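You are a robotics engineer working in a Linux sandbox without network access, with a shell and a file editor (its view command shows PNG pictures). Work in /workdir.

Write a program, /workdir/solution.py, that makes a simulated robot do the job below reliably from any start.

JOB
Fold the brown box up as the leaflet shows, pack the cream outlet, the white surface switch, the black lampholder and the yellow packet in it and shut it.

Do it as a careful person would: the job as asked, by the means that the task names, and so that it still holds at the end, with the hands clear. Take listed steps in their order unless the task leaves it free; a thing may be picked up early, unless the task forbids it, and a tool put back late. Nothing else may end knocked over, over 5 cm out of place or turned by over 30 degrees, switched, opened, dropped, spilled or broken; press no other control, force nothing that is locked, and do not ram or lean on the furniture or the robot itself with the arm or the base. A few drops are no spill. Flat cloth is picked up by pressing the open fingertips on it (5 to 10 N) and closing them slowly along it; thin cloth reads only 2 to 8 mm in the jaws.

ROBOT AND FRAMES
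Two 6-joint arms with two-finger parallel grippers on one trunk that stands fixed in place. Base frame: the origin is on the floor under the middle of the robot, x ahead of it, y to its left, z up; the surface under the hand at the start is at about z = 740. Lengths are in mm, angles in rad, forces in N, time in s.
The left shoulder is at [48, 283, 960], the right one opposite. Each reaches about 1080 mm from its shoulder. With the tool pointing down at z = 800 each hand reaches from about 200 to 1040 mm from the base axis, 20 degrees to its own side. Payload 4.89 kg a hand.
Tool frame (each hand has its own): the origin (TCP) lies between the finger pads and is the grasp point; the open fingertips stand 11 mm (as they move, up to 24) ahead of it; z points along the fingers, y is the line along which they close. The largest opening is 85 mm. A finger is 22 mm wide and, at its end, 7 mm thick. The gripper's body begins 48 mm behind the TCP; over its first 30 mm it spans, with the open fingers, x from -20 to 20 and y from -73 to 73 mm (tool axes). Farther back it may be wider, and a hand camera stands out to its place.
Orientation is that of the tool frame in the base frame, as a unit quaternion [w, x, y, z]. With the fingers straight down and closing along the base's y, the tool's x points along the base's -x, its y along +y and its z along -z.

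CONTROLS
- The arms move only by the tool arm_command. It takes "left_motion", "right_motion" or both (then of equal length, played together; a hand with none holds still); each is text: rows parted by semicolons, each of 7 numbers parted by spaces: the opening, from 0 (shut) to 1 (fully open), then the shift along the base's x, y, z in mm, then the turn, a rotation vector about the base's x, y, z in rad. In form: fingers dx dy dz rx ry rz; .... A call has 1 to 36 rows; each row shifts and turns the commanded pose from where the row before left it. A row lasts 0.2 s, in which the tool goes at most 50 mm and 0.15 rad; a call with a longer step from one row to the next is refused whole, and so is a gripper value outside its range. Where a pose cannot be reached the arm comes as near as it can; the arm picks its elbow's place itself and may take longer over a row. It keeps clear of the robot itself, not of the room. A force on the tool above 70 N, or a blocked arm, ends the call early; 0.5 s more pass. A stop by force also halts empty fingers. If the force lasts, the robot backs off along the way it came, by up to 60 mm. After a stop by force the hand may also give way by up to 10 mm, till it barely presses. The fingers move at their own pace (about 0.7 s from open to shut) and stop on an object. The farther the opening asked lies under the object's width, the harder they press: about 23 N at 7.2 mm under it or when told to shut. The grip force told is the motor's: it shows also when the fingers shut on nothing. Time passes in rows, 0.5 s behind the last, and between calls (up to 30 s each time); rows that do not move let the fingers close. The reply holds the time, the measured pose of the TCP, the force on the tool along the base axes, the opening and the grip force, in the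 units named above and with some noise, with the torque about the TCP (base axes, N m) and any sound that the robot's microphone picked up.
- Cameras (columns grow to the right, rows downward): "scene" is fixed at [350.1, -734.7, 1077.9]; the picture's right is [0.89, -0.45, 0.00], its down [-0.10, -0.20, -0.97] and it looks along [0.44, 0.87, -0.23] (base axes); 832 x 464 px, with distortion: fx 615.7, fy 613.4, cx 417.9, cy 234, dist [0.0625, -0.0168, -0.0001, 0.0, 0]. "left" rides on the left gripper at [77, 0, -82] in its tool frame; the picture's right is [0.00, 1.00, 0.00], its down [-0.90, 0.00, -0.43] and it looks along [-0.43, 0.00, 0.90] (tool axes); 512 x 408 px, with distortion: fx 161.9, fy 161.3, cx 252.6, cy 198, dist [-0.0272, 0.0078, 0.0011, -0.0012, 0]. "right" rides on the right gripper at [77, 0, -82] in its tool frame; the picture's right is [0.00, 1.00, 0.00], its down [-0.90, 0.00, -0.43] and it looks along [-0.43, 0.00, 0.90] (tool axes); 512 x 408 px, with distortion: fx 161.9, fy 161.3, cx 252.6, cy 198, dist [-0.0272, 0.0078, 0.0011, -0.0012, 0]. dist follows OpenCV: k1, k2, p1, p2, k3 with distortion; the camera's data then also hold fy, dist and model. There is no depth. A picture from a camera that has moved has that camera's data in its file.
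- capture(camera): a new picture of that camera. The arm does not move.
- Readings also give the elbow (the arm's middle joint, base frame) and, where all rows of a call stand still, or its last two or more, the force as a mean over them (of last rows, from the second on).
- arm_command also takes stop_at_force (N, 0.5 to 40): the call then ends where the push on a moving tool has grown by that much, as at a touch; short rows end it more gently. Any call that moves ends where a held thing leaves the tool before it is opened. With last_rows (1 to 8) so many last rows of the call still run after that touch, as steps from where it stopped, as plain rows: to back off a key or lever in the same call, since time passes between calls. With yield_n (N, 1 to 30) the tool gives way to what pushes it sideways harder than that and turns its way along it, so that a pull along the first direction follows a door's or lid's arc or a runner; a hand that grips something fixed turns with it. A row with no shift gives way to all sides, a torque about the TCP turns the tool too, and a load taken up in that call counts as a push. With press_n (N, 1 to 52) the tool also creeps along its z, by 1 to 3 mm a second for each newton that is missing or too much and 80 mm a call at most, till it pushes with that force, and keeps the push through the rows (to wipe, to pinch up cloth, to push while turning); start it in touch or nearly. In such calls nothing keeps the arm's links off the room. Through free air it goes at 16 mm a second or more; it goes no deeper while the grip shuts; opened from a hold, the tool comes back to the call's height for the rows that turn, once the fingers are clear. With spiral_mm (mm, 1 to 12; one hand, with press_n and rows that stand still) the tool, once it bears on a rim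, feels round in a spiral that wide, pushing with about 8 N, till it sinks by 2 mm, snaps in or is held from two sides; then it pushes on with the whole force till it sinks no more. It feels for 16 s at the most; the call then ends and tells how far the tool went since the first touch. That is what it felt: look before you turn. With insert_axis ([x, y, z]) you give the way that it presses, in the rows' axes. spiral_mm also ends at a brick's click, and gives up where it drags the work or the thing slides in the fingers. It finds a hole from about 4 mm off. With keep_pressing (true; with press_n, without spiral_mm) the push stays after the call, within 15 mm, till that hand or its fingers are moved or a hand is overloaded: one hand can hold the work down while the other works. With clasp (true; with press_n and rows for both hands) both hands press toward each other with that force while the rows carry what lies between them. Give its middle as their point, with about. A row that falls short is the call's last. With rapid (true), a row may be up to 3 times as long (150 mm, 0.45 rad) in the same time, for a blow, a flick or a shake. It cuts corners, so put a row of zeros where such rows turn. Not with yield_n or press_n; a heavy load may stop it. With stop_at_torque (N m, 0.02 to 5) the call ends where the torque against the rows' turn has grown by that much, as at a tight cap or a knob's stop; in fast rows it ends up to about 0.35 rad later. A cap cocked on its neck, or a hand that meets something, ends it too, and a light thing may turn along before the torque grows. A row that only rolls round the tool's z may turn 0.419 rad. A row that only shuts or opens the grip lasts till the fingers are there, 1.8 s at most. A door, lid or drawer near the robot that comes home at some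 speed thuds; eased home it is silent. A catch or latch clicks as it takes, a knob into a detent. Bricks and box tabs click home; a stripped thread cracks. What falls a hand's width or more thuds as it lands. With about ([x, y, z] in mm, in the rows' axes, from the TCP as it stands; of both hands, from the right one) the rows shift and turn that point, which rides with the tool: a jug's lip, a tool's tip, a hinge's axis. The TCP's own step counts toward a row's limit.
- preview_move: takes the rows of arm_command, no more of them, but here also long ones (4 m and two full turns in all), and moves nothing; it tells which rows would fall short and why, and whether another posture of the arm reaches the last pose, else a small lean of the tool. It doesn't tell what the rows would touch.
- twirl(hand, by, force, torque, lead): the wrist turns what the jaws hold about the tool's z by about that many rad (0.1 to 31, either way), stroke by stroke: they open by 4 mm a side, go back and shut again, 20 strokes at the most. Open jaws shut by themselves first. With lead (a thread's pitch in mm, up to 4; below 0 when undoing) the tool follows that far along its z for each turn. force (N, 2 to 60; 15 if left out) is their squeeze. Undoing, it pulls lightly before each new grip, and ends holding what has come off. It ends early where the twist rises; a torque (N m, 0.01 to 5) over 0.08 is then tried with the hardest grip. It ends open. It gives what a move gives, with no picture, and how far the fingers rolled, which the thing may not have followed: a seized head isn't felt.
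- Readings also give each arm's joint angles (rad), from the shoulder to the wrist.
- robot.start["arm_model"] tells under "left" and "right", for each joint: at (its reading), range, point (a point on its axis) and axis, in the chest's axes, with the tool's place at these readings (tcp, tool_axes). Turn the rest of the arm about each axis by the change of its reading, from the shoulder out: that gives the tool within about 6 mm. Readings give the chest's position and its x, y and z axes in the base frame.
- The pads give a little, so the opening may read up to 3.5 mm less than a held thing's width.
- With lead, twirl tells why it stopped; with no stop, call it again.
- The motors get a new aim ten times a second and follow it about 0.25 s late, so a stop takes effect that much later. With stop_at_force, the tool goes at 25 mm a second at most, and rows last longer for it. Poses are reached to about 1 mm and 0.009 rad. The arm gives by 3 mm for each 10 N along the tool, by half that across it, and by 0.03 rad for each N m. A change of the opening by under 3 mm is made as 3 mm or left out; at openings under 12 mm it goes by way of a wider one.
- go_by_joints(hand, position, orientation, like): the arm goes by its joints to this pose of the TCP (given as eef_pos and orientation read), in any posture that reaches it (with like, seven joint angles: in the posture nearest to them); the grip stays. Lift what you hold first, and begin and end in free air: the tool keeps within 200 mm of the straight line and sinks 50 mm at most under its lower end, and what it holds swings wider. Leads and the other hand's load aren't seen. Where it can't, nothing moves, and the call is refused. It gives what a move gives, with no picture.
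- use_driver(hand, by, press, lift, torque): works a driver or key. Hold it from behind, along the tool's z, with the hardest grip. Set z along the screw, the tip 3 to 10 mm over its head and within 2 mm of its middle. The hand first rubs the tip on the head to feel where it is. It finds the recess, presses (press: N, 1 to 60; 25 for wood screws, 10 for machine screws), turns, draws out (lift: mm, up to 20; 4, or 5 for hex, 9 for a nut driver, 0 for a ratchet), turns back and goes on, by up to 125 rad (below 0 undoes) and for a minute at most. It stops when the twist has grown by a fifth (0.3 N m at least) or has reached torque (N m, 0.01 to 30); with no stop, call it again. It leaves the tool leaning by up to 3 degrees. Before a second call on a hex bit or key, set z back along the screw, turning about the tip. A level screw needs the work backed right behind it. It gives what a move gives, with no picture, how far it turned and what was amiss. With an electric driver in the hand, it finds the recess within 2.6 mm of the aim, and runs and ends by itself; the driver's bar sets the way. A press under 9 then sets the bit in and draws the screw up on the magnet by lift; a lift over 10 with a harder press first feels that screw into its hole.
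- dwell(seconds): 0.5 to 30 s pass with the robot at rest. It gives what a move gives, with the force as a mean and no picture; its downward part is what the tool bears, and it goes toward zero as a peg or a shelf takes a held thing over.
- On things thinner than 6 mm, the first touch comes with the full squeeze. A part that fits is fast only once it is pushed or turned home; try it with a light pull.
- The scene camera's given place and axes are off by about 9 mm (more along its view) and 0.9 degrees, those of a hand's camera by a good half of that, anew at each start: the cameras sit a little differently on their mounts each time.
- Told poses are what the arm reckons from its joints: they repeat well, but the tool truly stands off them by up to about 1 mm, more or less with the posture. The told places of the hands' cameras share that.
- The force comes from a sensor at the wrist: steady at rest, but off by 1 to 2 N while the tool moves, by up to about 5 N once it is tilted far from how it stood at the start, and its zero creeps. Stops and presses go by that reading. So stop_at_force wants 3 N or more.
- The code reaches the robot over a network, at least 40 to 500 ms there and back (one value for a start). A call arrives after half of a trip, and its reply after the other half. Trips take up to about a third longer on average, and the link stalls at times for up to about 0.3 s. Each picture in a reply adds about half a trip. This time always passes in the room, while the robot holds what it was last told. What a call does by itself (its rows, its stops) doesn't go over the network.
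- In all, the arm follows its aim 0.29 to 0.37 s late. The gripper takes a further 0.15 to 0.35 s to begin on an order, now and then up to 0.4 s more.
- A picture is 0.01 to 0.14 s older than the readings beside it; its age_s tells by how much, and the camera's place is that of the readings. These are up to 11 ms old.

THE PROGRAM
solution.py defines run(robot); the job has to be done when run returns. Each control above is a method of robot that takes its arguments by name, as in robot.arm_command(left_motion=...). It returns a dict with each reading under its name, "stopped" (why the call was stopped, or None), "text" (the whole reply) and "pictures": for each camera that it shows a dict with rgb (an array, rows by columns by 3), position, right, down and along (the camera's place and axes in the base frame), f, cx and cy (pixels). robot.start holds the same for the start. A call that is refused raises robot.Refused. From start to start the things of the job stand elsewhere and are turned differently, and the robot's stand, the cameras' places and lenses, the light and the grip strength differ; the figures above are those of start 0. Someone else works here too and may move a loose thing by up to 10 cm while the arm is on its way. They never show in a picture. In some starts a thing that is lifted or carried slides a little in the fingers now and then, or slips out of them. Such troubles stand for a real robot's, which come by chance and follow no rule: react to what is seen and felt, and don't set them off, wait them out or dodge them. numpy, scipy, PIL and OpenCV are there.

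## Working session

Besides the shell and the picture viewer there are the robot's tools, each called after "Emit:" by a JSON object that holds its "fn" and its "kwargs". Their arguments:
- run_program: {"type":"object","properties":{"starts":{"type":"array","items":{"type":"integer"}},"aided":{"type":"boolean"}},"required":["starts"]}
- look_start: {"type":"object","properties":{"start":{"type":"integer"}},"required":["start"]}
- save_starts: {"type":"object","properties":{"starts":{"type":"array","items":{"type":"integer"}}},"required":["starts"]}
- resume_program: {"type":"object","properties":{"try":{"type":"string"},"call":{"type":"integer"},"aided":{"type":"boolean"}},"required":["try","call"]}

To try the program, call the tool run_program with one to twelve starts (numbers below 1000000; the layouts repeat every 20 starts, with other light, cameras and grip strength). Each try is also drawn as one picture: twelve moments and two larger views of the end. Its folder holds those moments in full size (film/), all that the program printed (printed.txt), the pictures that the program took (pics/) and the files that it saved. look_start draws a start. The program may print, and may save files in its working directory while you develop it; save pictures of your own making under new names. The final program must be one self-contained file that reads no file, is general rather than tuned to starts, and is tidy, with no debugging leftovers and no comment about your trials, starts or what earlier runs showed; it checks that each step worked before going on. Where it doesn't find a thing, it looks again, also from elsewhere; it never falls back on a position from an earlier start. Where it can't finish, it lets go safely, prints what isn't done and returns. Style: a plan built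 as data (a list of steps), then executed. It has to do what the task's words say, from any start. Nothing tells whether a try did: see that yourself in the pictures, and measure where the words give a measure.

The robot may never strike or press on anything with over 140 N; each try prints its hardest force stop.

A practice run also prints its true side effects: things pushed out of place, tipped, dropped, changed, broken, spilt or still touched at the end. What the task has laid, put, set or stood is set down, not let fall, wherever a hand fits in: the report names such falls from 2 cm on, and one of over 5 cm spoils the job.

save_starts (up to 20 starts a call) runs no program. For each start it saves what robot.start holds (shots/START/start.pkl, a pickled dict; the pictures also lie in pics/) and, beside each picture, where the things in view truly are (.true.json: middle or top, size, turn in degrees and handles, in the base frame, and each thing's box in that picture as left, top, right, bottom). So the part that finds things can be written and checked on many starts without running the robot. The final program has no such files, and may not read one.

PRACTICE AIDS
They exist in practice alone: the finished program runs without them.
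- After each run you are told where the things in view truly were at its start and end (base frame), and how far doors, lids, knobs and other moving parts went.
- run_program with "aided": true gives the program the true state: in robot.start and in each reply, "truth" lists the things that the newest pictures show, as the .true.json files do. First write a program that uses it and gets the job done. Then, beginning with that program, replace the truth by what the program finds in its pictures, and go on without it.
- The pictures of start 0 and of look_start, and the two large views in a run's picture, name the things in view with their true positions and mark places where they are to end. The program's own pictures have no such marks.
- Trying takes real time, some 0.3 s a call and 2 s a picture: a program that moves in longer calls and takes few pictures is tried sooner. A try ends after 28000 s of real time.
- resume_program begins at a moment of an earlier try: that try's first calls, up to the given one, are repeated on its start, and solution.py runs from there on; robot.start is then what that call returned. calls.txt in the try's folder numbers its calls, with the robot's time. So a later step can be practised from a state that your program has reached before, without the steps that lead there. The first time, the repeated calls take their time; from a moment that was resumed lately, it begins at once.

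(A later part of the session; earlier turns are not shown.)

Emit:
{"fn": "run_program", "kwargs": {"starts": [441,500,501,502,503,511,519,508]}}

```text
start 441: the program ran to its end; ended at 1416 s after 661 calls; force stops 0; side effects: none; picture: runs/088_start441/film.png
truly, at the start (base frame, mm): brown box middle [487.0, 47.0, 741.0], turned -92.0 degrees; cream outlet middle [578.0, -187.0, 765.0], turned -99.0 degrees; brown box inside top [488.0, 47.0, 743.0], turned -92.0 degrees; white surface switch middle [563.0, -278.0, 763.0], turned -99.0 degrees; black lampholder middle [474.0, -170.0, 766.0], turned -99.0 degrees; yellow packet middle [459.0, -260.0, 761.0], turned -99.0 degrees; card box leaflet middle [820.0, -313.0, 873.0], turned -92.0 degrees; white face plate middle [590.0, -645.0, 757.0], turned -90.0 degrees; small black board middle [521.0, -223.0, 745.0], turned -99.0 degrees; black module frame middle [710.0, -645.0, 761.0], turned -90.0 degrees; brown box left back ear middle [596.0, 159.0, 741.0], turned to 0.0 degrees (shut 90.0, open 0.0); brown box back wall middle [593.0, 43.0, 741.0], turned to -0.0 degrees (shut 90.0, open 0.0); brown box left side middle [490.0, 163.0, 741.0], turned to 0.0 degrees (shut 90.0, open 0.0); brown box left lid wing middle [700.0, 146.0, 741.0], turned to 0.0 degrees (shut 90.0, open 0.0); brown box lid middle [694.0, 40.0, 741.0], turned to -0.0 degrees (shut 90.0, open 0.0); brown box left front ear middle [383.0, 166.0, 741.0], turned to -0.0 degrees (shut 90.0, open 0.0)
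truly, at the end (base frame, mm): brown box middle [436.0, 33.0, 741.0], turned -81.0 degrees; brown box left lid wing middle [424.0, 120.0, 772.0], turned to 89.9 degrees (shut 90.0, open 0.0); brown box right lid wing middle [452.0, -51.0, 772.0], turned to 92.2 degrees (shut 90.0, open 0.0); brown box left side middle [421.0, 124.0, 766.0], turned to 89.2 degrees (shut 90.0, open 0.0); brown box right side middle [451.0, -57.0, 766.0], turned to 89.2 degrees (shut 90.0, open 0.0); brown box wall top middle [359.0, 21.0, 791.0], turned to 87.5 degrees (shut 90.0, open 0.0); brown box lid middle [441.0, 34.0, 791.0], turned to 90.3 degrees (shut 90.0, open 0.0); brown box lid flap middle [366.0, 22.0, 770.0], turned to 89.8 degrees (shut 90.0, open 0.0); brown box inner wall middle [363.0, 21.0, 767.0], turned to 91.6 degrees (shut 90.0, open 0.0); brown box front wall middle [356.0, 20.0, 766.0], turned to 89.4 degrees (shut 90.0, open 0.0); small black board middle [521.0, -223.0, 745.0], turned -99.0 degrees; brown box back wall middle [517.0, 47.0, 766.0], turned to 89.7 degrees (shut 90.0, open 0.0)
truly, parts that move: brown box left back ear turns from 90 (shut) to 0 (open) degrees: 0 at the start, 0 to 155.9 on the way, 89.6 at the end; brown box back wall turns from 90 (shut) to 0 (open) degrees: -0 at the start, -0 to 90.5 on the way, 89.7 at the end; brown box left side turns from 90 (shut) to 0 (open) degrees: 0 at the start, 0 to 133.9 on the way, 89.2 at the end; brown box left lid wing turns from 90 (shut) to 0 (open) degrees: 0 at the start, 0 to 156.1 on the way, 89.9 at the end; brown box lid turns from 90 (shut) to 0 (open) degrees: -0 at the start, -0 to 90.3 on the way, 90.3 at the end; brown box left front ear turns from 90 (shut) to 0 (open)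 degrees: -0 at the start, -0 to 155.2 on the way, 89.6 at the end; brown box front wall turns from 90 (shut) to 0 (open) degrees: -0 at the start, -0 to 92.3 on the way, 89.4 at the end; brown box right back ear turns from 90 (shut) to 0 (open) degrees: 0 at the start, 0 to 158 on the way, 89.6 at the end
done: raise the right side
done: raise the left side
done: turn in the left ears
done: turn in the right ears
done: raise the front wall
done: roll in the inner wall
done: raise the back wall
done: lay the lid down
done: fold the flap
done: fold the left wing
done: fold the right wing
done: stand the lid up
done: pack the cream outlet
done: pack the white surface switch
done: pack the black lampholder
done: pack the yellow packet
done: shut the lid

start 500: the program ran to its end; ended at 1732 s after 762 calls; force stops 0; side effects: none; picture: runs/088_start500/film.png
truly, at the start (base frame, mm): brown box middle [719.0, 238.0, 741.0], turned -98.0 degrees; cream outlet middle [730.0, -35.0, 765.0], turned -90.0 degrees; brown box inside top [721.0, 238.0, 743.0], turned -98.0 degrees; white surface switch middle [730.0, -127.0, 763.0], turned -90.0 degrees; black lampholder middle [625.0, -35.0, 766.0], turned -90.0 degrees; yellow packet middle [625.0, -127.0, 761.0], turned -90.0 degrees; small black board middle [680.0, -80.0, 745.0], turned -90.0 degrees; brown box left front ear middle [630.0, 368.0, 741.0], turned to -0.0 degrees (shut 90.0, open 0.0); brown box inner wall middle [559.0, 262.0, 741.0], turned to -0.0 degrees (shut 90.0, open 0.0); brown box wall top middle [586.0, 258.0, 741.0], turned to -0.0 degrees (shut 90.0, open 0.0); brown box front wall middle [614.0, 254.0, 741.0], turned to -0.0 degrees (shut 90.0, open 0.0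); card box leaflet middle [946.0, -180.0, 873.0], turned -88.0 degrees; brown box left side middle [736.0, 353.0, 741.0], turned to 0.0 degrees (shut 90.0, open 0.0); brown box right front ear middle [596.0, 139.0, 741.0], turned to -0.0 degrees (shut 90.0, open 0.0); brown box left back ear middle [841.0, 337.0, 741.0], turned to 0.0 degrees (shut 90.0, open 0.0); brown box right side middle [702.0, 123.0, 741.0], turned to 0.0 degrees (shut 90.0, open 0.0)
truly, at the end (base frame, mm): brown box middle [583.0, 219.0, 741.0], turned -92.0 degrees; brown box left lid wing middle [587.0, 306.0, 772.0], turned to 89.8 degrees (shut 90.0, open 0.0); brown box right lid wing middle [582.0, 133.0, 772.0], turned to 91.9 degrees (shut 90.0, open 0.0); brown box right side middle [580.0, 127.0, 766.0], turned to 89.2 degrees (shut 90.0, open 0.0); brown box left side middle [585.0, 311.0, 766.0], turned to 89.2 degrees (shut 90.0, open 0.0); brown box right front ear middle [502.0, 159.0, 766.0], turned to 89.6 degrees (shut 90.0, open 0.0); brown box wall top middle [504.0, 221.0, 791.0], turned to 89.2 degrees (shut 90.0, open 0.0); brown box lid middle [588.0, 219.0, 790.0], turned to 90.2 degrees (shut 90.0, open 0.0); brown box lid flap middle [511.0, 221.0, 770.0], turned to 89.9 degrees (shut 90.0, open 0.0); brown box front wall middle [501.0, 222.0, 766.0], turned to 89.4 degrees (shut 90.0, open 0.0); brown box back wall middle [664.0, 217.0, 766.0], turned to 89.9 degrees (shut 90.0, open 0.0); small black board middle [680.0, -80.0, 745.0], turned -90.0 degrees
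truly, parts that move: brown box left front ear turns from 90 (shut) to 0 (open) degrees: -0 at the start, -0.8 to 157.3 on the way, 89.6 at the end; brown box inner wall turns from 90 (shut) to 0 (open) degrees: -0 at the start, -0 to 108.3 on the way, 90 at the end; brown box wall top turns from 90 (shut) to 0 (open) degrees: -0 at the start, -0 to 97.1 on the way, 89.2 at the end; brown box front wall turns from 90 (shut) to 0 (open) degrees: -0 at the start, -0 to 91.9 on the way, 89.4 at the end; brown box left side turns from 90 (shut) to 0 (open) degrees: 0 at the start, 0 to 134.6 on the way, 89.2 at the end; brown box right front ear turns from 90 (shut) to 0 (open) degrees: -0 at the start, -0 to 156.6 on the way, 89.6 at the end; brown box left back ear turns from 90 (shut) to 0 (open) degrees: 0 at the start, -0.7 to 155.2 on the way, 89.6 at the end; brown box right side turns from 90 (shut) to 0 (open) degrees: 0 at the start, 0 to 133.2 on the way, 89.2 at the end
done: raise the right side
done: raise the left side
done: turn in the left ears
done: turn in the right ears
done: raise the front wall
done: roll in the inner wall
done: raise the back wall
done: lay the lid down
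done: fold the flap
done: fold the left wing
done: fold the right wing
done: stand the lid up
done: pack the cream outlet
done: pack the white surface switch
done: pack the black lampholder
done: pack the yellow packet
done: shut the lid

start 501: the program ran to its end; ended at 1349 s after 646 calls; force stops 0; side effects: none; picture: runs/088_start501/film.png
truly, at the start (base frame, mm): brown box middle [487.0, 47.0, 741.0], turned -92.0 degrees; cream outlet middle [578.0, -187.0, 765.0], turned -99.0 degrees; brown box inside top [488.0, 47.0, 743.0], turned -92.0 degrees; white surface switch middle [563.0, -278.0, 763.0], turned -99.0 degrees; black lampholder middle [474.0, -170.0, 766.0], turned -99.0 degrees; yellow packet middle [459.0, -260.0, 761.0], turned -99.0 degrees; brown box left back ear middle [596.0, 159.0, 741.0], turned to 0.0 degrees (shut 90.0, open 0.0); brown box left side middle [490.0, 163.0, 741.0], turned to 0.0 degrees (shut 90.0, open 0.0); brown box back wall middle [593.0, 43.0, 741.0], turned to -0.0 degrees (shut 90.0, open 0.0); card box leaflet middle [820.0, -313.0, 873.0], turned -92.0 degrees; brown box left lid wing middle [700.0, 146.0, 741.0], turned to 0.0 degrees (shut 90.0, open 0.0); small black board middle [521.0, -223.0, 745.0], turned -99.0 degrees; brown box left front ear middle [383.0, 166.0, 741.0], turned to -0.0 degrees (shut 90.0, open 0.0); brown box lid middle [694.0, 40.0, 741.0], turned to -0.0 degrees (shut 90.0, open 0.0); white face plate middle [590.0, -645.0, 757.0], turned -90.0 degrees; brown box front wall middle [380.0, 50.0, 741.0], turned to -0.0 degrees (shut 90.0, open 0.0)
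truly, at the end (base frame, mm): brown box middle [437.0, 30.0, 741.0], turned -81.0 degrees; brown box right lid wing middle [453.0, -55.0, 771.0], turned to 92.9 degrees (shut 90.0, open 0.0); brown box left lid wing middle [426.0, 116.0, 771.0], turned to 89.9 degrees (shut 90.0, open 0.0); brown box right side middle [452.0, -61.0, 766.0], turned to 89.2 degrees (shut 90.0, open 0.0); brown box left side middle [423.0, 121.0, 766.0], turned to 89.2 degrees (shut 90.0, open 0.0); brown box wall top middle [360.0, 18.0, 791.0], turned to 89.1 degrees (shut 90.0, open 0.0); brown box lid middle [442.0, 31.0, 790.0], turned to 90.3 degrees (shut 90.0, open 0.0); brown box lid flap middle [367.0, 19.0, 770.0], turned to 89.9 degrees (shut 90.0, open 0.0); brown box front wall middle [356.0, 17.0, 766.0], turned to 89.4 degrees (shut 90.0, open 0.0); small black board middle [521.0, -223.0, 745.0], turned -99.0 degrees; brown box back wall middle [518.0, 43.0, 766.0], turned to 89.9 degrees (shut 90.0, open 0.0)
truly, parts that move: brown box left back ear turns from 90 (shut) to 0 (open) degrees: 0 at the start, 0 to 158 on the way, 89.6 at the end; brown box left side turns from 90 (shut) to 0 (open) degrees: 0 at the start, 0 to 134.1 on the way, 89.2 at the end; brown box back wall turns from 90 (shut) to 0 (open) degrees: -0 at the start, -0 to 90.5 on the way, 89.9 at the end; brown box left lid wing turns from 90 (shut) to 0 (open) degrees: 0 at the start, 0 to 155 on the way, 89.9 at the end; brown box left front ear turns from 90 (shut) to 0 (open) degrees: -0 at the start, -0 to 157.7 on the way, 89.6 at the end; brown box lid turns from 90 (shut) to 0 (open) degrees: -0 at the start, -0 to 90.3 on the way, 90.3 at the end; brown box front wall turns from 90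 (shut) to 0 (open) degrees: -0 at the start, -0 to 91.9 on the way, 89.4 at the end; brown box right back ear turns from 90 (shut) to 0 (open) degrees: 0 at the start, 0 to 155.8 on the way, 89.6 at the end
done: raise the right side
done: raise the left side
done: turn in the left ears
done: turn in the right ears
done: raise the front wall
done: roll in the inner wall
done: raise the back wall
done: lay the lid down
done: fold the flap
done: fold the left wing
done: fold the right wing
done: stand the lid up
done: pack the cream outlet
done: pack the white surface switch
done: pack the black lampholder
done: pack the yellow packet
done: shut the lid

start 502: the program ran to its end; ended at 1443 s after 647 calls; force stops 0; side effects: none; picture: runs/088_start502/film.png
truly, at the start (base frame, mm): brown box middle [623.0, 175.0, 741.0], turned -86.0 degrees; cream outlet middle [681.0, -154.0, 765.0], turned -118.0 degrees; brown box inside top [625.0, 175.0, 743.0], turned -86.0 degrees; white surface switch middle [638.0, -235.0, 763.0], turned -118.0 degrees; black lampholder middle [588.0, -105.0, 766.0], turned -118.0 degrees; yellow packet middle [545.0, -187.0, 761.0], turned -118.0 degrees; brown box left side middle [615.0, 291.0, 741.0], turned to 0.0 degrees (shut 90.0, open 0.0); brown box left front ear middle [508.0, 283.0, 741.0], turned to -0.0 degrees (shut 90.0, open 0.0); brown box front wall middle [517.0, 167.0, 741.0], turned to -0.0 degrees (shut 90.0, open 0.0); brown box left back ear middle [721.0, 298.0, 741.0], turned to 0.0 degrees (shut 90.0, open 0.0); brown box wall top middle [489.0, 166.0, 741.0], turned to -0.0 degrees (shut 90.0, open 0.0); brown box back wall middle [729.0, 182.0, 741.0], turned to -0.0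 degrees (shut 90.0, open 0.0); brown box inner wall middle [462.0, 164.0, 741.0], turned to -0.0 degrees (shut 90.0, open 0.0); brown box right side middle [631.0, 59.0, 741.0], turned to 0.0 degrees (shut 90.0, open 0.0); white face plate middle [740.0, -545.0, 757.0], turned -90.0 degrees; brown box right front ear middle [524.0, 52.0, 741.0], turned to -0.0 degrees (shut 90.0, open 0.0)
truly, at the end (base frame, mm): brown box middle [566.0, 175.0, 741.0], turned -105.0 degrees; brown box left lid wing middle [591.0, 258.0, 771.0], turned to 90.5 degrees (shut 90.0, open 0.0); brown box right lid wing middle [546.0, 91.0, 771.0], turned to 92.5 degrees (shut 90.0, open 0.0); brown box left side middle [590.0, 264.0, 766.0], turned to 89.2 degrees (shut 90.0, open 0.0); brown box right side middle [542.0, 86.0, 766.0], turned to 89.2 degrees (shut 90.0, open 0.0); brown box wall top middle [490.0, 195.0, 791.0], turned to 88.6 degrees (shut 90.0, open 0.0); brown box lid middle [571.0, 174.0, 790.0], turned to 90.6 degrees (shut 90.0, open 0.0); brown box lid flap middle [497.0, 194.0, 770.0], turned to 89.5 degrees (shut 90.0, open 0.0); brown box inner wall middle [494.0, 194.0, 767.0], turned to 90.5 degrees (shut 90.0, open 0.0); brown box front wall middle [487.0, 196.0, 766.0], turned to 89.4 degrees (shut 90.0, open 0.0); brown box back wall middle [645.0, 154.0, 766.0], turned to 89.7 degrees (shut 90.0, open 0.0); small black board middle [616.0, -171.0, 745.0], turned -118.0 degrees
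truly, parts that move: brown box left side turns from 90 (shut) to 0 (open) degrees: 0 at the start, 0 to 134.1 on the way, 89.2 at the end; brown box left front ear turns from 90 (shut) to 0 (open) degrees: -0 at the start, -0 to 155.6 on the way, 89.6 at the end; brown box front wall turns from 90 (shut) to 0 (open) degrees: -0 at the start, -0 to 91.4 on the way, 89.4 at the end; brown box left back ear turns from 90 (shut) to 0 (open) degrees: 0 at the start, 0 to 154.9 on the way, 89.6 at the end; brown box wall top turns from 90 (shut) to 0 (open) degrees: -0 at the start, -1 to 97.6 on the way, 88.6 at the end; brown box back wall turns from 90 (shut) to 0 (open) degrees: -0 at the start, -0 to 90.5 on the way, 89.7 at the end; brown box inner wall turns from 90 (shut) to 0 (open) degrees: -0 at the start, -1.6 to 109 on the way, 90.5 at the end; brown box right side turns from 90 (shut) to 0 (open) degrees: 0 at the start, 0 to 133.6 on the way, 89.2 at the end
done: raise the right side
done: raise the left side
done: turn in the left ears
done: turn in the right ears
done: raise the front wall
done: roll in the inner wall
done: raise the back wall
done: lay the lid down
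done: fold the flap
done: fold the left wing
done: fold the right wing
done: stand the lid up
done: pack the cream outlet
done: pack the white surface switch
done: pack the black lampholder
done: pack the yellow packet
done: shut the lid

start 503: the program ran to its end; ended at 1647 s after 726 calls; force stops 0; side effects: none; picture: runs/088_start503/film.png
truly, at the start (base frame, mm): brown box middle [683.0, 255.0, 741.0], turned -106.0 degrees; cream outlet middle [698.0, -27.0, 765.0], turned -21.0 degrees; brown box inside top [684.0, 255.0, 743.0], turned -106.0 degrees; white surface switch middle [784.0, -59.0, 763.0], turned -21.0 degrees; black lampholder middle [660.0, -125.0, 766.0], turned -21.0 degrees; yellow packet middle [746.0, -158.0, 761.0], turned -21.0 degrees; brown box front wall middle [581.0, 285.0, 741.0], turned to -0.0 degrees (shut 90.0, open 0.0); brown box wall top middle [554.0, 293.0, 741.0], turned to -0.0 degrees (shut 90.0, open 0.0); brown box right front ear middle [547.0, 174.0, 741.0], turned to -0.0 degrees (shut 90.0, open 0.0); brown box inner wall middle [528.0, 301.0, 741.0], turned to -0.0 degrees (shut 90.0, open 0.0); brown box right side middle [650.0, 144.0, 741.0], turned to 0.0 degrees (shut 90.0, open 0.0); brown box left front ear middle [612.0, 397.0, 741.0], turned to -0.0 degrees (shut 90.0, open 0.0); brown box left side middle [716.0, 367.0, 741.0], turned to 0.0 degrees (shut 90.0, open 0.0); brown box back wall middle [785.0, 225.0, 741.0], turned to -0.0 degrees (shut 90.0, open 0.0); brown box right back ear middle [752.0, 114.0, 741.0], turned to 0.0 degrees (shut 90.0, open 0.0); brown box left back ear middle [817.0, 337.0, 741.0], turned to 0.0 degrees (shut 90.0, open 0.0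)
truly, at the end (base frame, mm): brown box middle [580.0, 156.0, 741.0], turned -85.0 degrees; brown box left lid wing middle [575.0, 243.0, 771.0], turned to 90.4 degrees (shut 90.0, open 0.0); brown box right lid wing middle [591.0, 70.0, 771.0], turned to 92.0 degrees (shut 90.0, open 0.0); brown box right side middle [589.0, 65.0, 766.0], turned to 89.2 degrees (shut 90.0, open 0.0); brown box left side middle [572.0, 248.0, 766.0], turned to 89.2 degrees (shut 90.0, open 0.0); brown box wall top middle [502.0, 149.0, 791.0], turned to 89.2 degrees (shut 90.0, open 0.0); brown box lid middle [586.0, 157.0, 790.0], turned to 90.8 degrees (shut 90.0, open 0.0); brown box lid flap middle [509.0, 150.0, 770.0], turned to 89.2 degrees (shut 90.0, open 0.0); brown box inner wall middle [506.0, 149.0, 766.0], turned to 90.0 degrees (shut 90.0, open 0.0); brown box front wall middle [499.0, 149.0, 766.0], turned to 89.4 degrees (shut 90.0, open 0.0); brown box back wall middle [662.0, 164.0, 766.0], turned to 89.3 degrees (shut 90.0, open 0.0); small black board middle [722.0, -90.0, 745.0], turned -21.0 degrees
truly, parts that move: brown box front wall turns from 90 (shut) to 0 (open) degrees: -0 at the start, -0 to 92.1 on the way, 89.4 at the end; brown box wall top turns from 90 (shut) to 0 (open) degrees: -0 at the start, -0 to 97 on the way, 89.2 at the end; brown box right front ear turns from 90 (shut) to 0 (open) degrees: -0 at the start, -0 to 155.5 on the way, 89.6 at the end; brown box inner wall turns from 90 (shut) to 0 (open) degrees: -0 at the start, -0.5 to 108.7 on the way, 90 at the end; brown box right side turns from 90 (shut) to 0 (open) degrees: 0 at the start, 0 to 132.3 on the way, 89.2 at the end; brown box left front ear turns from 90 (shut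) to 0 (open) degrees: -0 at the start, -0 to 155.6 on the way, 89.6 at the end; brown box left side turns from 90 (shut) to 0 (open) degrees: 0 at the start, 0 to 134.1 on the way, 89.2 at the end; brown box back wall turns from 90 (shut) to 0 (open) degrees: -0 at the start, -0 to 90.5 on the way, 89.3 at the end
done: raise the right side
done: raise the left side
done: turn in the left ears
done: turn in the right ears
done: raise the front wall
done: roll in the inner wall
done: raise the back wall
done: lay the lid down
done: fold the flap
done: fold the left wing
done: fold the right wing
done: stand the lid up
done: pack the cream outlet
done: pack the white surface switch
the black lampholder has slipped out of the jaws
done: pack the black lampholder
done: pack the yellow packet
done: shut the lid

start 511: the program ran to its end; ended at 1552 s after 710 calls; force stops 0; side effects: none; picture: runs/088_start511/film.png
truly, at the start (base frame, mm): brown box middle [685.0, 244.0, 741.0], turned 30.0 degrees; cream outlet middle [532.0, -76.0, 765.0], turned 8.0 degrees; brown box inside top [684.0, 245.0, 743.0], turned 30.0 degrees; white surface switch middle [624.0, -63.0, 763.0], turned 8.0 degrees; black lampholder middle [546.0, -180.0, 766.0], turned 8.0 degrees; yellow packet middle [638.0, -167.0, 761.0], turned 8.0 degrees; brown box left side middle [584.0, 186.0, 741.0], turned to 0.0 degrees (shut 90.0, open 0.0); brown box front wall middle [738.0, 152.0, 741.0], turned to -0.0 degrees (shut 90.0, open 0.0); brown box left front ear middle [638.0, 93.0, 741.0], turned to -0.0 degrees (shut 90.0, open 0.0); brown box wall top middle [752.0, 128.0, 741.0], turned to -0.0 degrees (shut 90.0, open 0.0); brown box back wall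 middle [632.0, 336.0, 741.0], turned to -0.0 degrees (shut 90.0, open 0.0); brown box left back ear middle [532.0, 278.0, 741.0], turned to 0.0 degrees (shut 90.0, open 0.0); brown box inner wall middle [765.0, 104.0, 741.0], turned to -0.0 degrees (shut 90.0, open 0.0); brown box right side middle [785.0, 302.0, 741.0], turned to 0.0 degrees (shut 90.0, open 0.0); brown box right front ear middle [839.0, 209.0, 741.0], turned to -0.0 degrees (shut 90.0, open 0.0); brown box right back ear middle [733.0, 393.0, 741.0], turned to 0.0 degrees (shut 90.0, open 0.0)
truly, at the end (base frame, mm): brown box middle [552.0, 189.0, 741.0], turned -80.0 degrees; brown box right lid wing middle [569.0, 104.0, 772.0], turned to 91.8 degrees (shut 90.0, open 0.0); brown box left lid wing middle [540.0, 275.0, 772.0], turned to 89.6 degrees (shut 90.0, open 0.0); brown box right side middle [567.0, 99.0, 766.0], turned to 89.2 degrees (shut 90.0, open 0.0); brown box left side middle [537.0, 280.0, 766.0], turned to 89.2 degrees (shut 90.0, open 0.0); brown box wall top middle [475.0, 176.0, 791.0], turned to 88.0 degrees (shut 90.0, open 0.0); brown box lid middle [557.0, 190.0, 790.0], turned to 90.7 degrees (shut 90.0, open 0.0); brown box lid flap middle [482.0, 177.0, 770.0], turned to 89.3 degrees (shut 90.0, open 0.0); brown box front wall middle [471.0, 175.0, 766.0], turned to 89.4 degrees (shut 90.0, open 0.0); small black board middle [584.0, -119.0, 745.0], turned 8.0 degrees; brown box back wall middle [633.0, 203.0, 766.0], turned to 89.3 degrees (shut 90.0, open 0.0)
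truly, parts that move: brown box left side turns from 90 (shut) to 0 (open) degrees: 0 at the start, 0 to 133.2 on the way, 89.2 at the end; brown box front wall turns from 90 (shut) to 0 (open) degrees: -0 at the start, -0 to 92.2 on the way, 89.4 at the end; brown box left front ear turns from 90 (shut) to 0 (open) degrees: -0 at the start, -0 to 155.7 on the way, 89.6 at the end; brown box wall top turns from 90 (shut) to 0 (open) degrees: -0 at the start, -0.4 to 92.6 on the way, 88 at the end; brown box back wall turns from 90 (shut) to 0 (open) degrees: -0 at the start, -0 to 90.5 on the way, 89.3 at the end; brown box left back ear turns from 90 (shut) to 0 (open) degrees: 0 at the start, 0 to 155.3 on the way, 89.5 at the end; brown box inner wall turns from 90 (shut) to 0 (open) degrees: -0 at the start, -0.8 to 107.7 on the way, 91.1 at the end; brown box right side turns from 90 (shut) to 0 (open) degrees: 0 at the start, 0 to 132.9 on the way, 89.2 at the end
done: raise the right side
done: raise the left side
done: turn in the left ears
done: turn in the right ears
done: raise the front wall
done: roll in the inner wall
done: raise the back wall
done: lay the lid down
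done: fold the flap
done: fold the left wing
done: fold the right wing
done: stand the lid up
done: pack the cream outlet
done: pack the white surface switch
done: pack the black lampholder
done: pack the yellow packet
done: shut the lid

start 519: the program ran to its end; ended at 1901 s after 752 calls; force stops 0; side effects: none; picture: runs/088_start519/film.png
truly, at the start (base frame, mm): brown box middle [603.0, 178.0, 741.0], turned 18.0 degrees; cream outlet middle [555.0, -231.0, 765.0], turned 86.0 degrees; brown box inside top [602.0, 180.0, 743.0], turned 18.0 degrees; white surface switch middle [562.0, -139.0, 763.0], turned 86.0 degrees; black lampholder middle [660.0, -239.0, 766.0], turned 86.0 degrees; yellow packet middle [666.0, -147.0, 761.0], turned 86.0 degrees; small black board middle [608.0, -190.0, 745.0], turned 86.0 degrees; brown box back wall middle [570.0, 279.0, 741.0], turned to -0.0 degrees (shut 90.0, open 0.0); brown box right side middle [713.0, 214.0, 741.0], turned to 0.0 degrees (shut 90.0, open 0.0); white face plate middle [740.0, -545.0, 757.0], turned -90.0 degrees; brown box right back ear middle [680.0, 315.0, 741.0], turned to 0.0 degrees (shut 90.0, open 0.0); brown box left side middle [492.0, 142.0, 741.0], turned to 0.0 degrees (shut 90.0, open 0.0); brown box left back ear middle [460.0, 243.0, 741.0], turned to 0.0 degrees (shut 90.0, open 0.0); brown box front wall middle [636.0, 77.0, 741.0], turned to -0.0 degrees (shut 90.0, open 0.0); brown box lid middle [538.0, 375.0, 741.0], turned to -0.0 degrees (shut 90.0, open 0.0); brown box wall top middle [645.0, 51.0, 741.0], turned to -0.0 degrees (shut 90.0, open 0.0)
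truly, at the end (base frame, mm): brown box middle [547.0, 133.0, 741.0], turned -80.0 degrees; brown box right lid wing middle [564.0, 48.0, 772.0], turned to 92.7 degrees (shut 90.0, open 0.0); brown box left lid wing middle [535.0, 219.0, 772.0], turned to 89.6 degrees (shut 90.0, open 0.0); brown box right side middle [563.0, 42.0, 766.0], turned to 89.2 degrees (shut 90.0, open 0.0); brown box left side middle [532.0, 223.0, 766.0], turned to 89.2 degrees (shut 90.0, open 0.0); brown box wall top middle [470.0, 119.0, 791.0], turned to 89.1 degrees (shut 90.0, open 0.0); brown box lid middle [553.0, 134.0, 791.0], turned to 90.6 degrees (shut 90.0, open 0.0); brown box lid flap middle [477.0, 121.0, 770.0], turned to 89.4 degrees (shut 90.0, open 0.0); brown box front wall middle [467.0, 119.0, 766.0], turned to 89.4 degrees (shut 90.0, open 0.0); brown box back wall middle [628.0, 147.0, 766.0], turned to 89.4 degrees (shut 90.0, open 0.0); small black board middle [608.0, -190.0, 745.0], turned 86.0 degrees
truly, parts that move: brown box back wall turns from 90 (shut) to 0 (open) degrees: -0 at the start, -0 to 90.5 on the way, 89.4 at the end; brown box right side turns from 90 (shut) to 0 (open) degrees: 0 at the start, 0 to 133.6 on the way, 89.2 at the end; brown box right back ear turns from 90 (shut) to 0 (open) degrees: 0 at the start, 0 to 159.3 on the way, 89.7 at the end; brown box left side turns from 90 (shut) to 0 (open) degrees: 0 at the start, 0 to 133.9 on the way, 89.2 at the end; brown box left back ear turns from 90 (shut) to 0 (open) degrees: 0 at the start, 0 to 157.5 on the way, 89.5 at the end; brown box front wall turns from 90 (shut) to 0 (open) degrees: -0 at the start, -0 to 92.1 on the way, 89.4 at the end; brown box lid turns from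 90 (shut) to 0 (open) degrees: -0 at the start, -0 to 90.6 on the way, 90.6 at the end; brown box wall top turns from 90 (shut) to 0 (open) degrees: -0 at the start, -0.3 to 97.1 on the way, 89.1 at the end
done: raise the right side
done: raise the left side
done: turn in the left ears
done: turn in the right ears
done: raise the front wall
done: roll in the inner wall
raise the back wall: the edge does not come up
done: raise the back wall
done: lay the lid down
done: fold the flap
done: fold the left wing
done: fold the right wing
done: stand the lid up
done: pack the cream outlet
done: pack the white surface switch
done: pack the black lampholder
done: pack the yellow packet
done: shut the lid

start 508: the program ran to its end; ended at 1585 s after 628 calls; force stops 0; side effects: none; picture: runs/088_start508/film.png
truly, at the start (base frame, mm): brown box middle [671.0, 130.0, 741.0], turned -100.0 degrees; cream outlet middle [648.0, -156.0, 765.0], turned -49.0 degrees; brown box inside top [672.0, 130.0, 743.0], turned -100.0 degrees; white surface switch middle [708.0, -225.0, 763.0], turned -49.0 degrees; black lampholder middle [569.0, -225.0, 766.0], turned -49.0 degrees; yellow packet middle [629.0, -295.0, 761.0], turned -49.0 degrees; small black board middle [640.0, -223.0, 745.0], turned -49.0 degrees; brown box left side middle [691.0, 245.0, 741.0], turned to 0.0 degrees (shut 90.0, open 0.0); brown box left front ear middle [585.0, 264.0, 741.0], turned to -0.0 degrees (shut 90.0, open 0.0); brown box front wall middle [566.0, 149.0, 741.0], turned to -0.0 degrees (shut 90.0, open 0.0); brown box wall top middle [539.0, 154.0, 741.0], turned to -0.0 degrees (shut 90.0, open 0.0); brown box left back ear middle [795.0, 226.0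, 741.0], turned to 0.0 degrees (shut 90.0, open 0.0); brown box inner wall middle [512.0, 159.0, 741.0], turned to -0.0 degrees (shut 90.0, open 0.0); brown box back wall middle [775.0, 112.0, 741.0], turned to -0.0 degrees (shut 90.0, open 0.0); card box leaflet middle [986.0, -255.0, 873.0], turned -102.0 degrees; white face plate middle [740.0, -595.0, 757.0], turned -90.0 degrees
truly, at the end (base frame, mm): brown box middle [543.0, 115.0, 741.0], turned -86.0 degrees; brown box right lid wing middle [552.0, 30.0, 771.0], turned to 92.8 degrees (shut 90.0, open 0.0); brown box left lid wing middle [539.0, 202.0, 771.0], turned to 90.1 degrees (shut 90.0, open 0.0); brown box right side middle [550.0, 24.0, 766.0], turned to 89.2 degrees (shut 90.0, open 0.0); brown box left side middle [536.0, 207.0, 766.0], turned to 89.2 degrees (shut 90.0, open 0.0); brown box wall top middle [465.0, 109.0, 791.0], turned to 88.2 degrees (shut 90.0, open 0.0); brown box lid middle [549.0, 116.0, 790.0], turned to 90.9 degrees (shut 90.0, open 0.0); brown box lid flap middle [472.0, 110.0, 769.0], turned to 89.2 degrees (shut 90.0, open 0.0); brown box front wall middle [462.0, 109.0, 766.0], turned to 89.4 degrees (shut 90.0, open 0.0); brown box back wall middle [625.0, 121.0, 766.0], turned to 89.4 degrees (shut 90.0, open 0.0); small black board middle [640.0, -223.0, 745.0], turned -49.0 degrees
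truly, parts that move: brown box left side turns from 90 (shut) to 0 (open) degrees: 0 at the start, 0 to 134.1 on the way, 89.2 at the end; brown box left front ear turns from 90 (shut) to 0 (open) degrees: -0 at the start, -0 to 154.8 on the way, 89.6 at the end; brown box front wall turns from 90 (shut) to 0 (open) degrees: -0 at the start, -0 to 92 on the way, 89.4 at the end; brown box wall top turns from 90 (shut) to 0 (open) degrees: -0 at the start, -0.9 to 97.1 on the way, 88.2 at the end; brown box left back ear turns from 90 (shut) to 0 (open) degrees: 0 at the start, 0 to 156.5 on the way, 89.5 at the end; brown box inner wall turns from 90 (shut) to 0 (open) degrees: -0 at the start, -0.7 to 108.1 on the way, 91 at the end; brown box back wall turns from 90 (shut) to 0 (open) degrees: -0 at the start, -0 to 90.5 on the way, 89.4 at the end; brown box right side turns from 90 (shut) to 0 (open) degrees: 0 at the start, 0 to 133.2 on the way, 89.2 at the end
done: raise the right side
done: raise the left side
done: turn in the left ears
done: turn in the right ears
done: raise the front wall
done: roll in the inner wall
done: raise the back wall
done: lay the lid down
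done: fold the flap
done: fold the left wing
done: fold the right wing
done: stand the lid up
done: pack the cream outlet
done: pack the white surface switch
done: pack the black lampholder
done: pack the yellow packet
done: shut the lid
```

View /workdir/runs/088_start503/film.png

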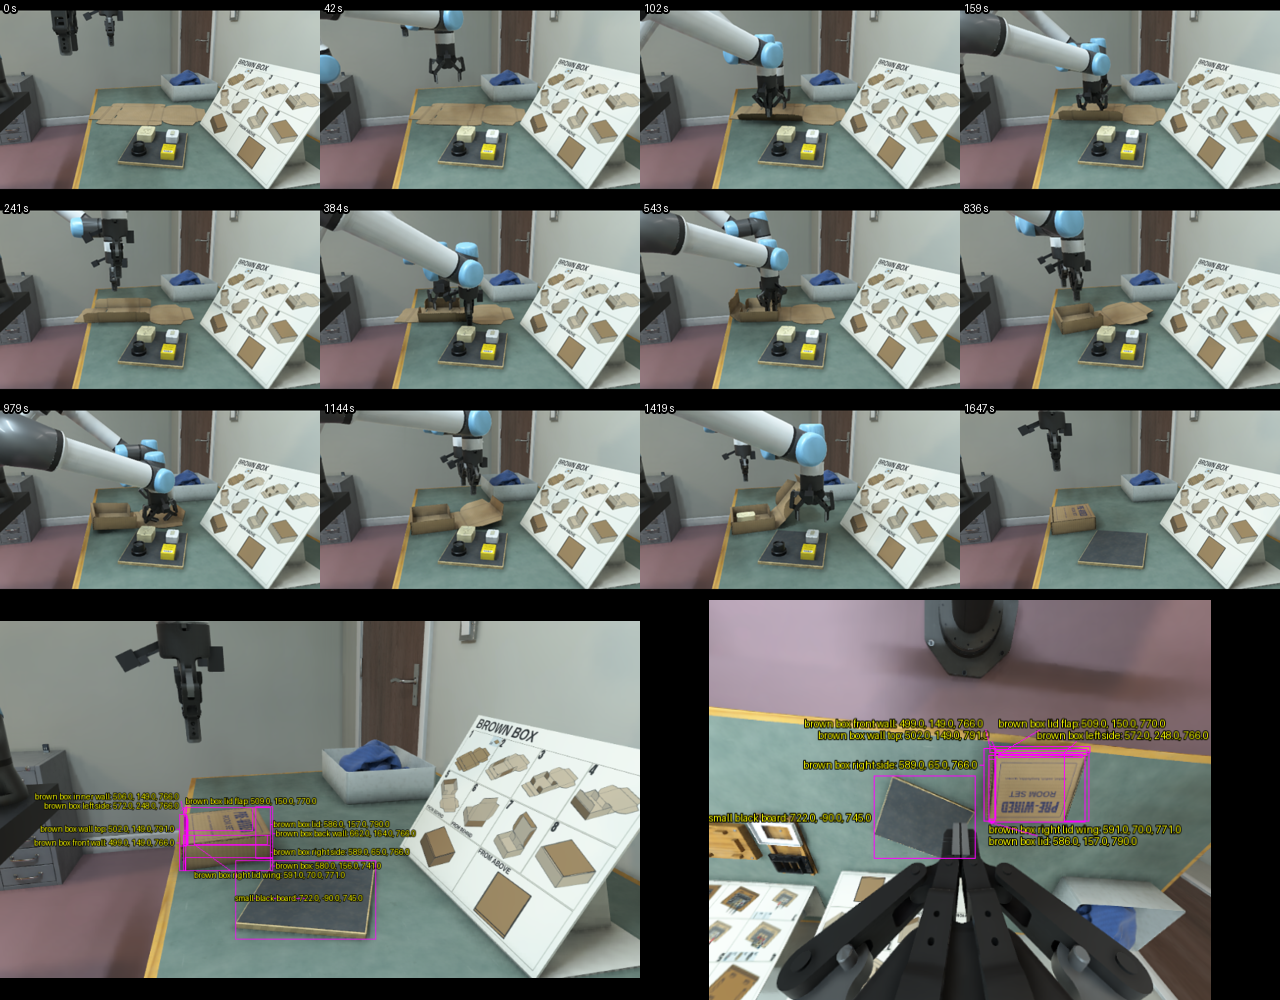

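```bash
cd /workdir && cp -r src my/src_v088 && cp solution.py my/solution_v088.py; ls runs/088_start503 runs/088_start503/film; ls runs/088_start503/pics | tail -40
```

```text
runs/088_start503:
calls.txt
film
film.png
pics
printed.txt
solution.py

runs/088_start503/film:
00_0s.png
01_42s.png
02_102s.png
03_159s.png
04_241s.png
05_384s.png
06_543s.png
07_836s.png
08_979s.png
09_1144s.png
10_1419s.png
11_1647s.png
696_right.json
696_right.png
699_right.json
699_right.png
705_left.json
705_left.png
706_right.json
706_right.png
714_left.json
714_left.png
715_right.json
715_right.png
716_right.json
716_right.png
720_right.json
720_right.png
723_right.json
723_right.png
729_left.json
729_left.png
730_right.json
730_right.png
737_left.json
737_left.png
738_right.json
738_right.png
739_right.json
739_right.png
749_left.json
749_left.png
750_right.json
750_right.png
780_left.json
780_left.png
781_right.json
781_right.png
783_left.json
783_left.png
784_right.json
784_right.png
```

```bash
cd /workdir && cat > dev/endview.py <<'E'
import sys,glob,os,json,cv2,numpy as np
# per try: the last right-hand picture with most yellow+open box before the shut step, and the last scene frame
tiles=[]
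for d in sys.argv[1:]:
    ps=sorted(glob.glob(d+'/pics/*_right.png'),key=lambda p:int(os.path.basename(p).split('_')[0]))
    n=[int(os.path.basename(p).split('_')[0]) for p in ps]
    gaps=[(n[i+1]-n[i],i) for i in range(max(0,len(n)-5),len(n)-1)]
    i=max(gaps)[1]
    a=cv2.imread(ps[i])[20:320,106:406]
    f=sorted(glob.glob(d+'/film/*.png'))[-1]
    b=cv2.imread(f); h,w=b.shape[:2]
    b=cv2.resize(b[int(h*.35):,int(w*.05):int(w*.85)],(300,138))
    t=np.vstack([a,b]); cv2.putText(t,d.split('start')[-1],(4,18),0,.6,(0,0,255),2); tiles.append(t)
while len(tiles)%4: tiles.append(np.zeros_like(tiles[0]))
cv2.imwrite('my/end.png',np.vstack([np.hstack(tiles[i:i+4]) for i in range(0,len(tiles),4)]))
E
python dev/endview.py runs/088_start*
```

```text
(no output)
```

View /workdir/my/end.png

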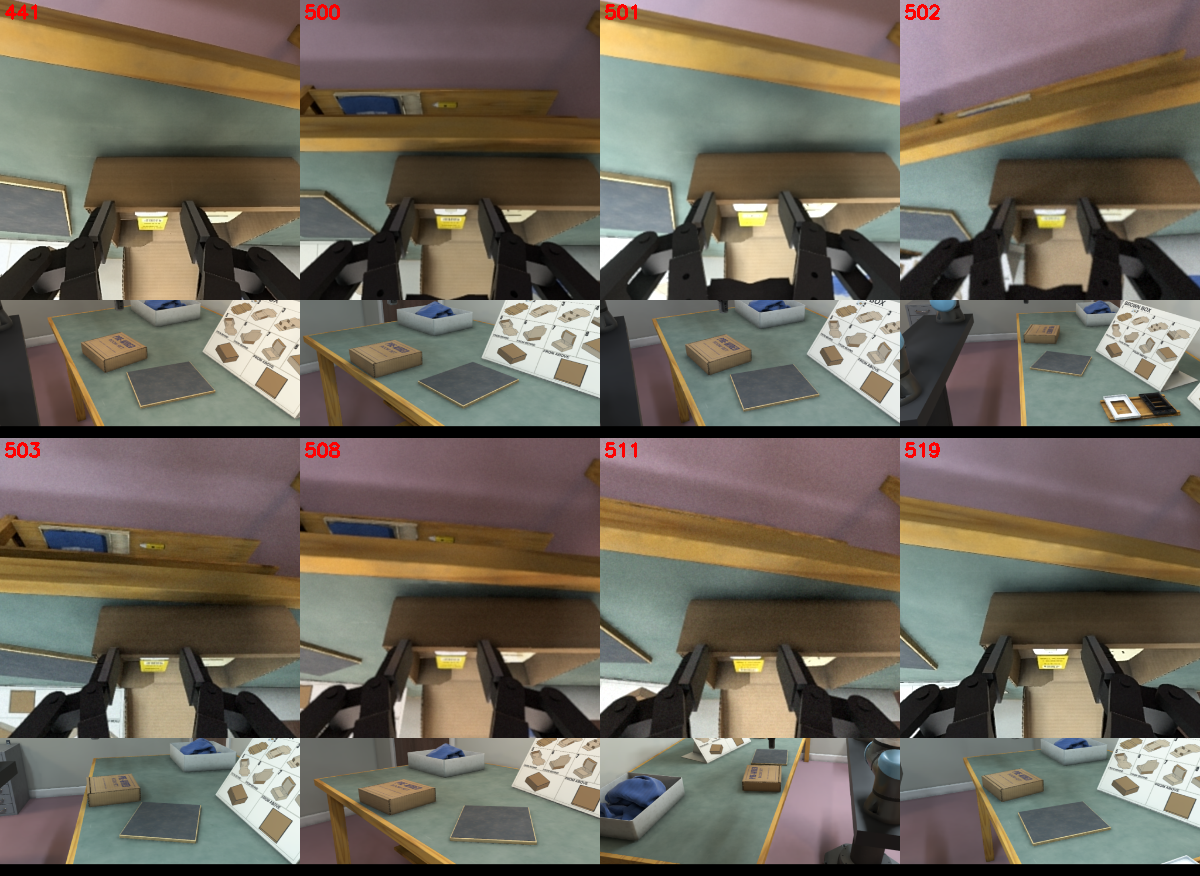

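```bash
cd /workdir && sed -i 's/a=cv2.imread(ps\[i\])\[20:320,106:406\]/a=cv2.imread(ps[i-2])[0:300,106:406]/' dev/endview.py && python dev/endview.py runs/088_start*
```

```text
(no output)
```

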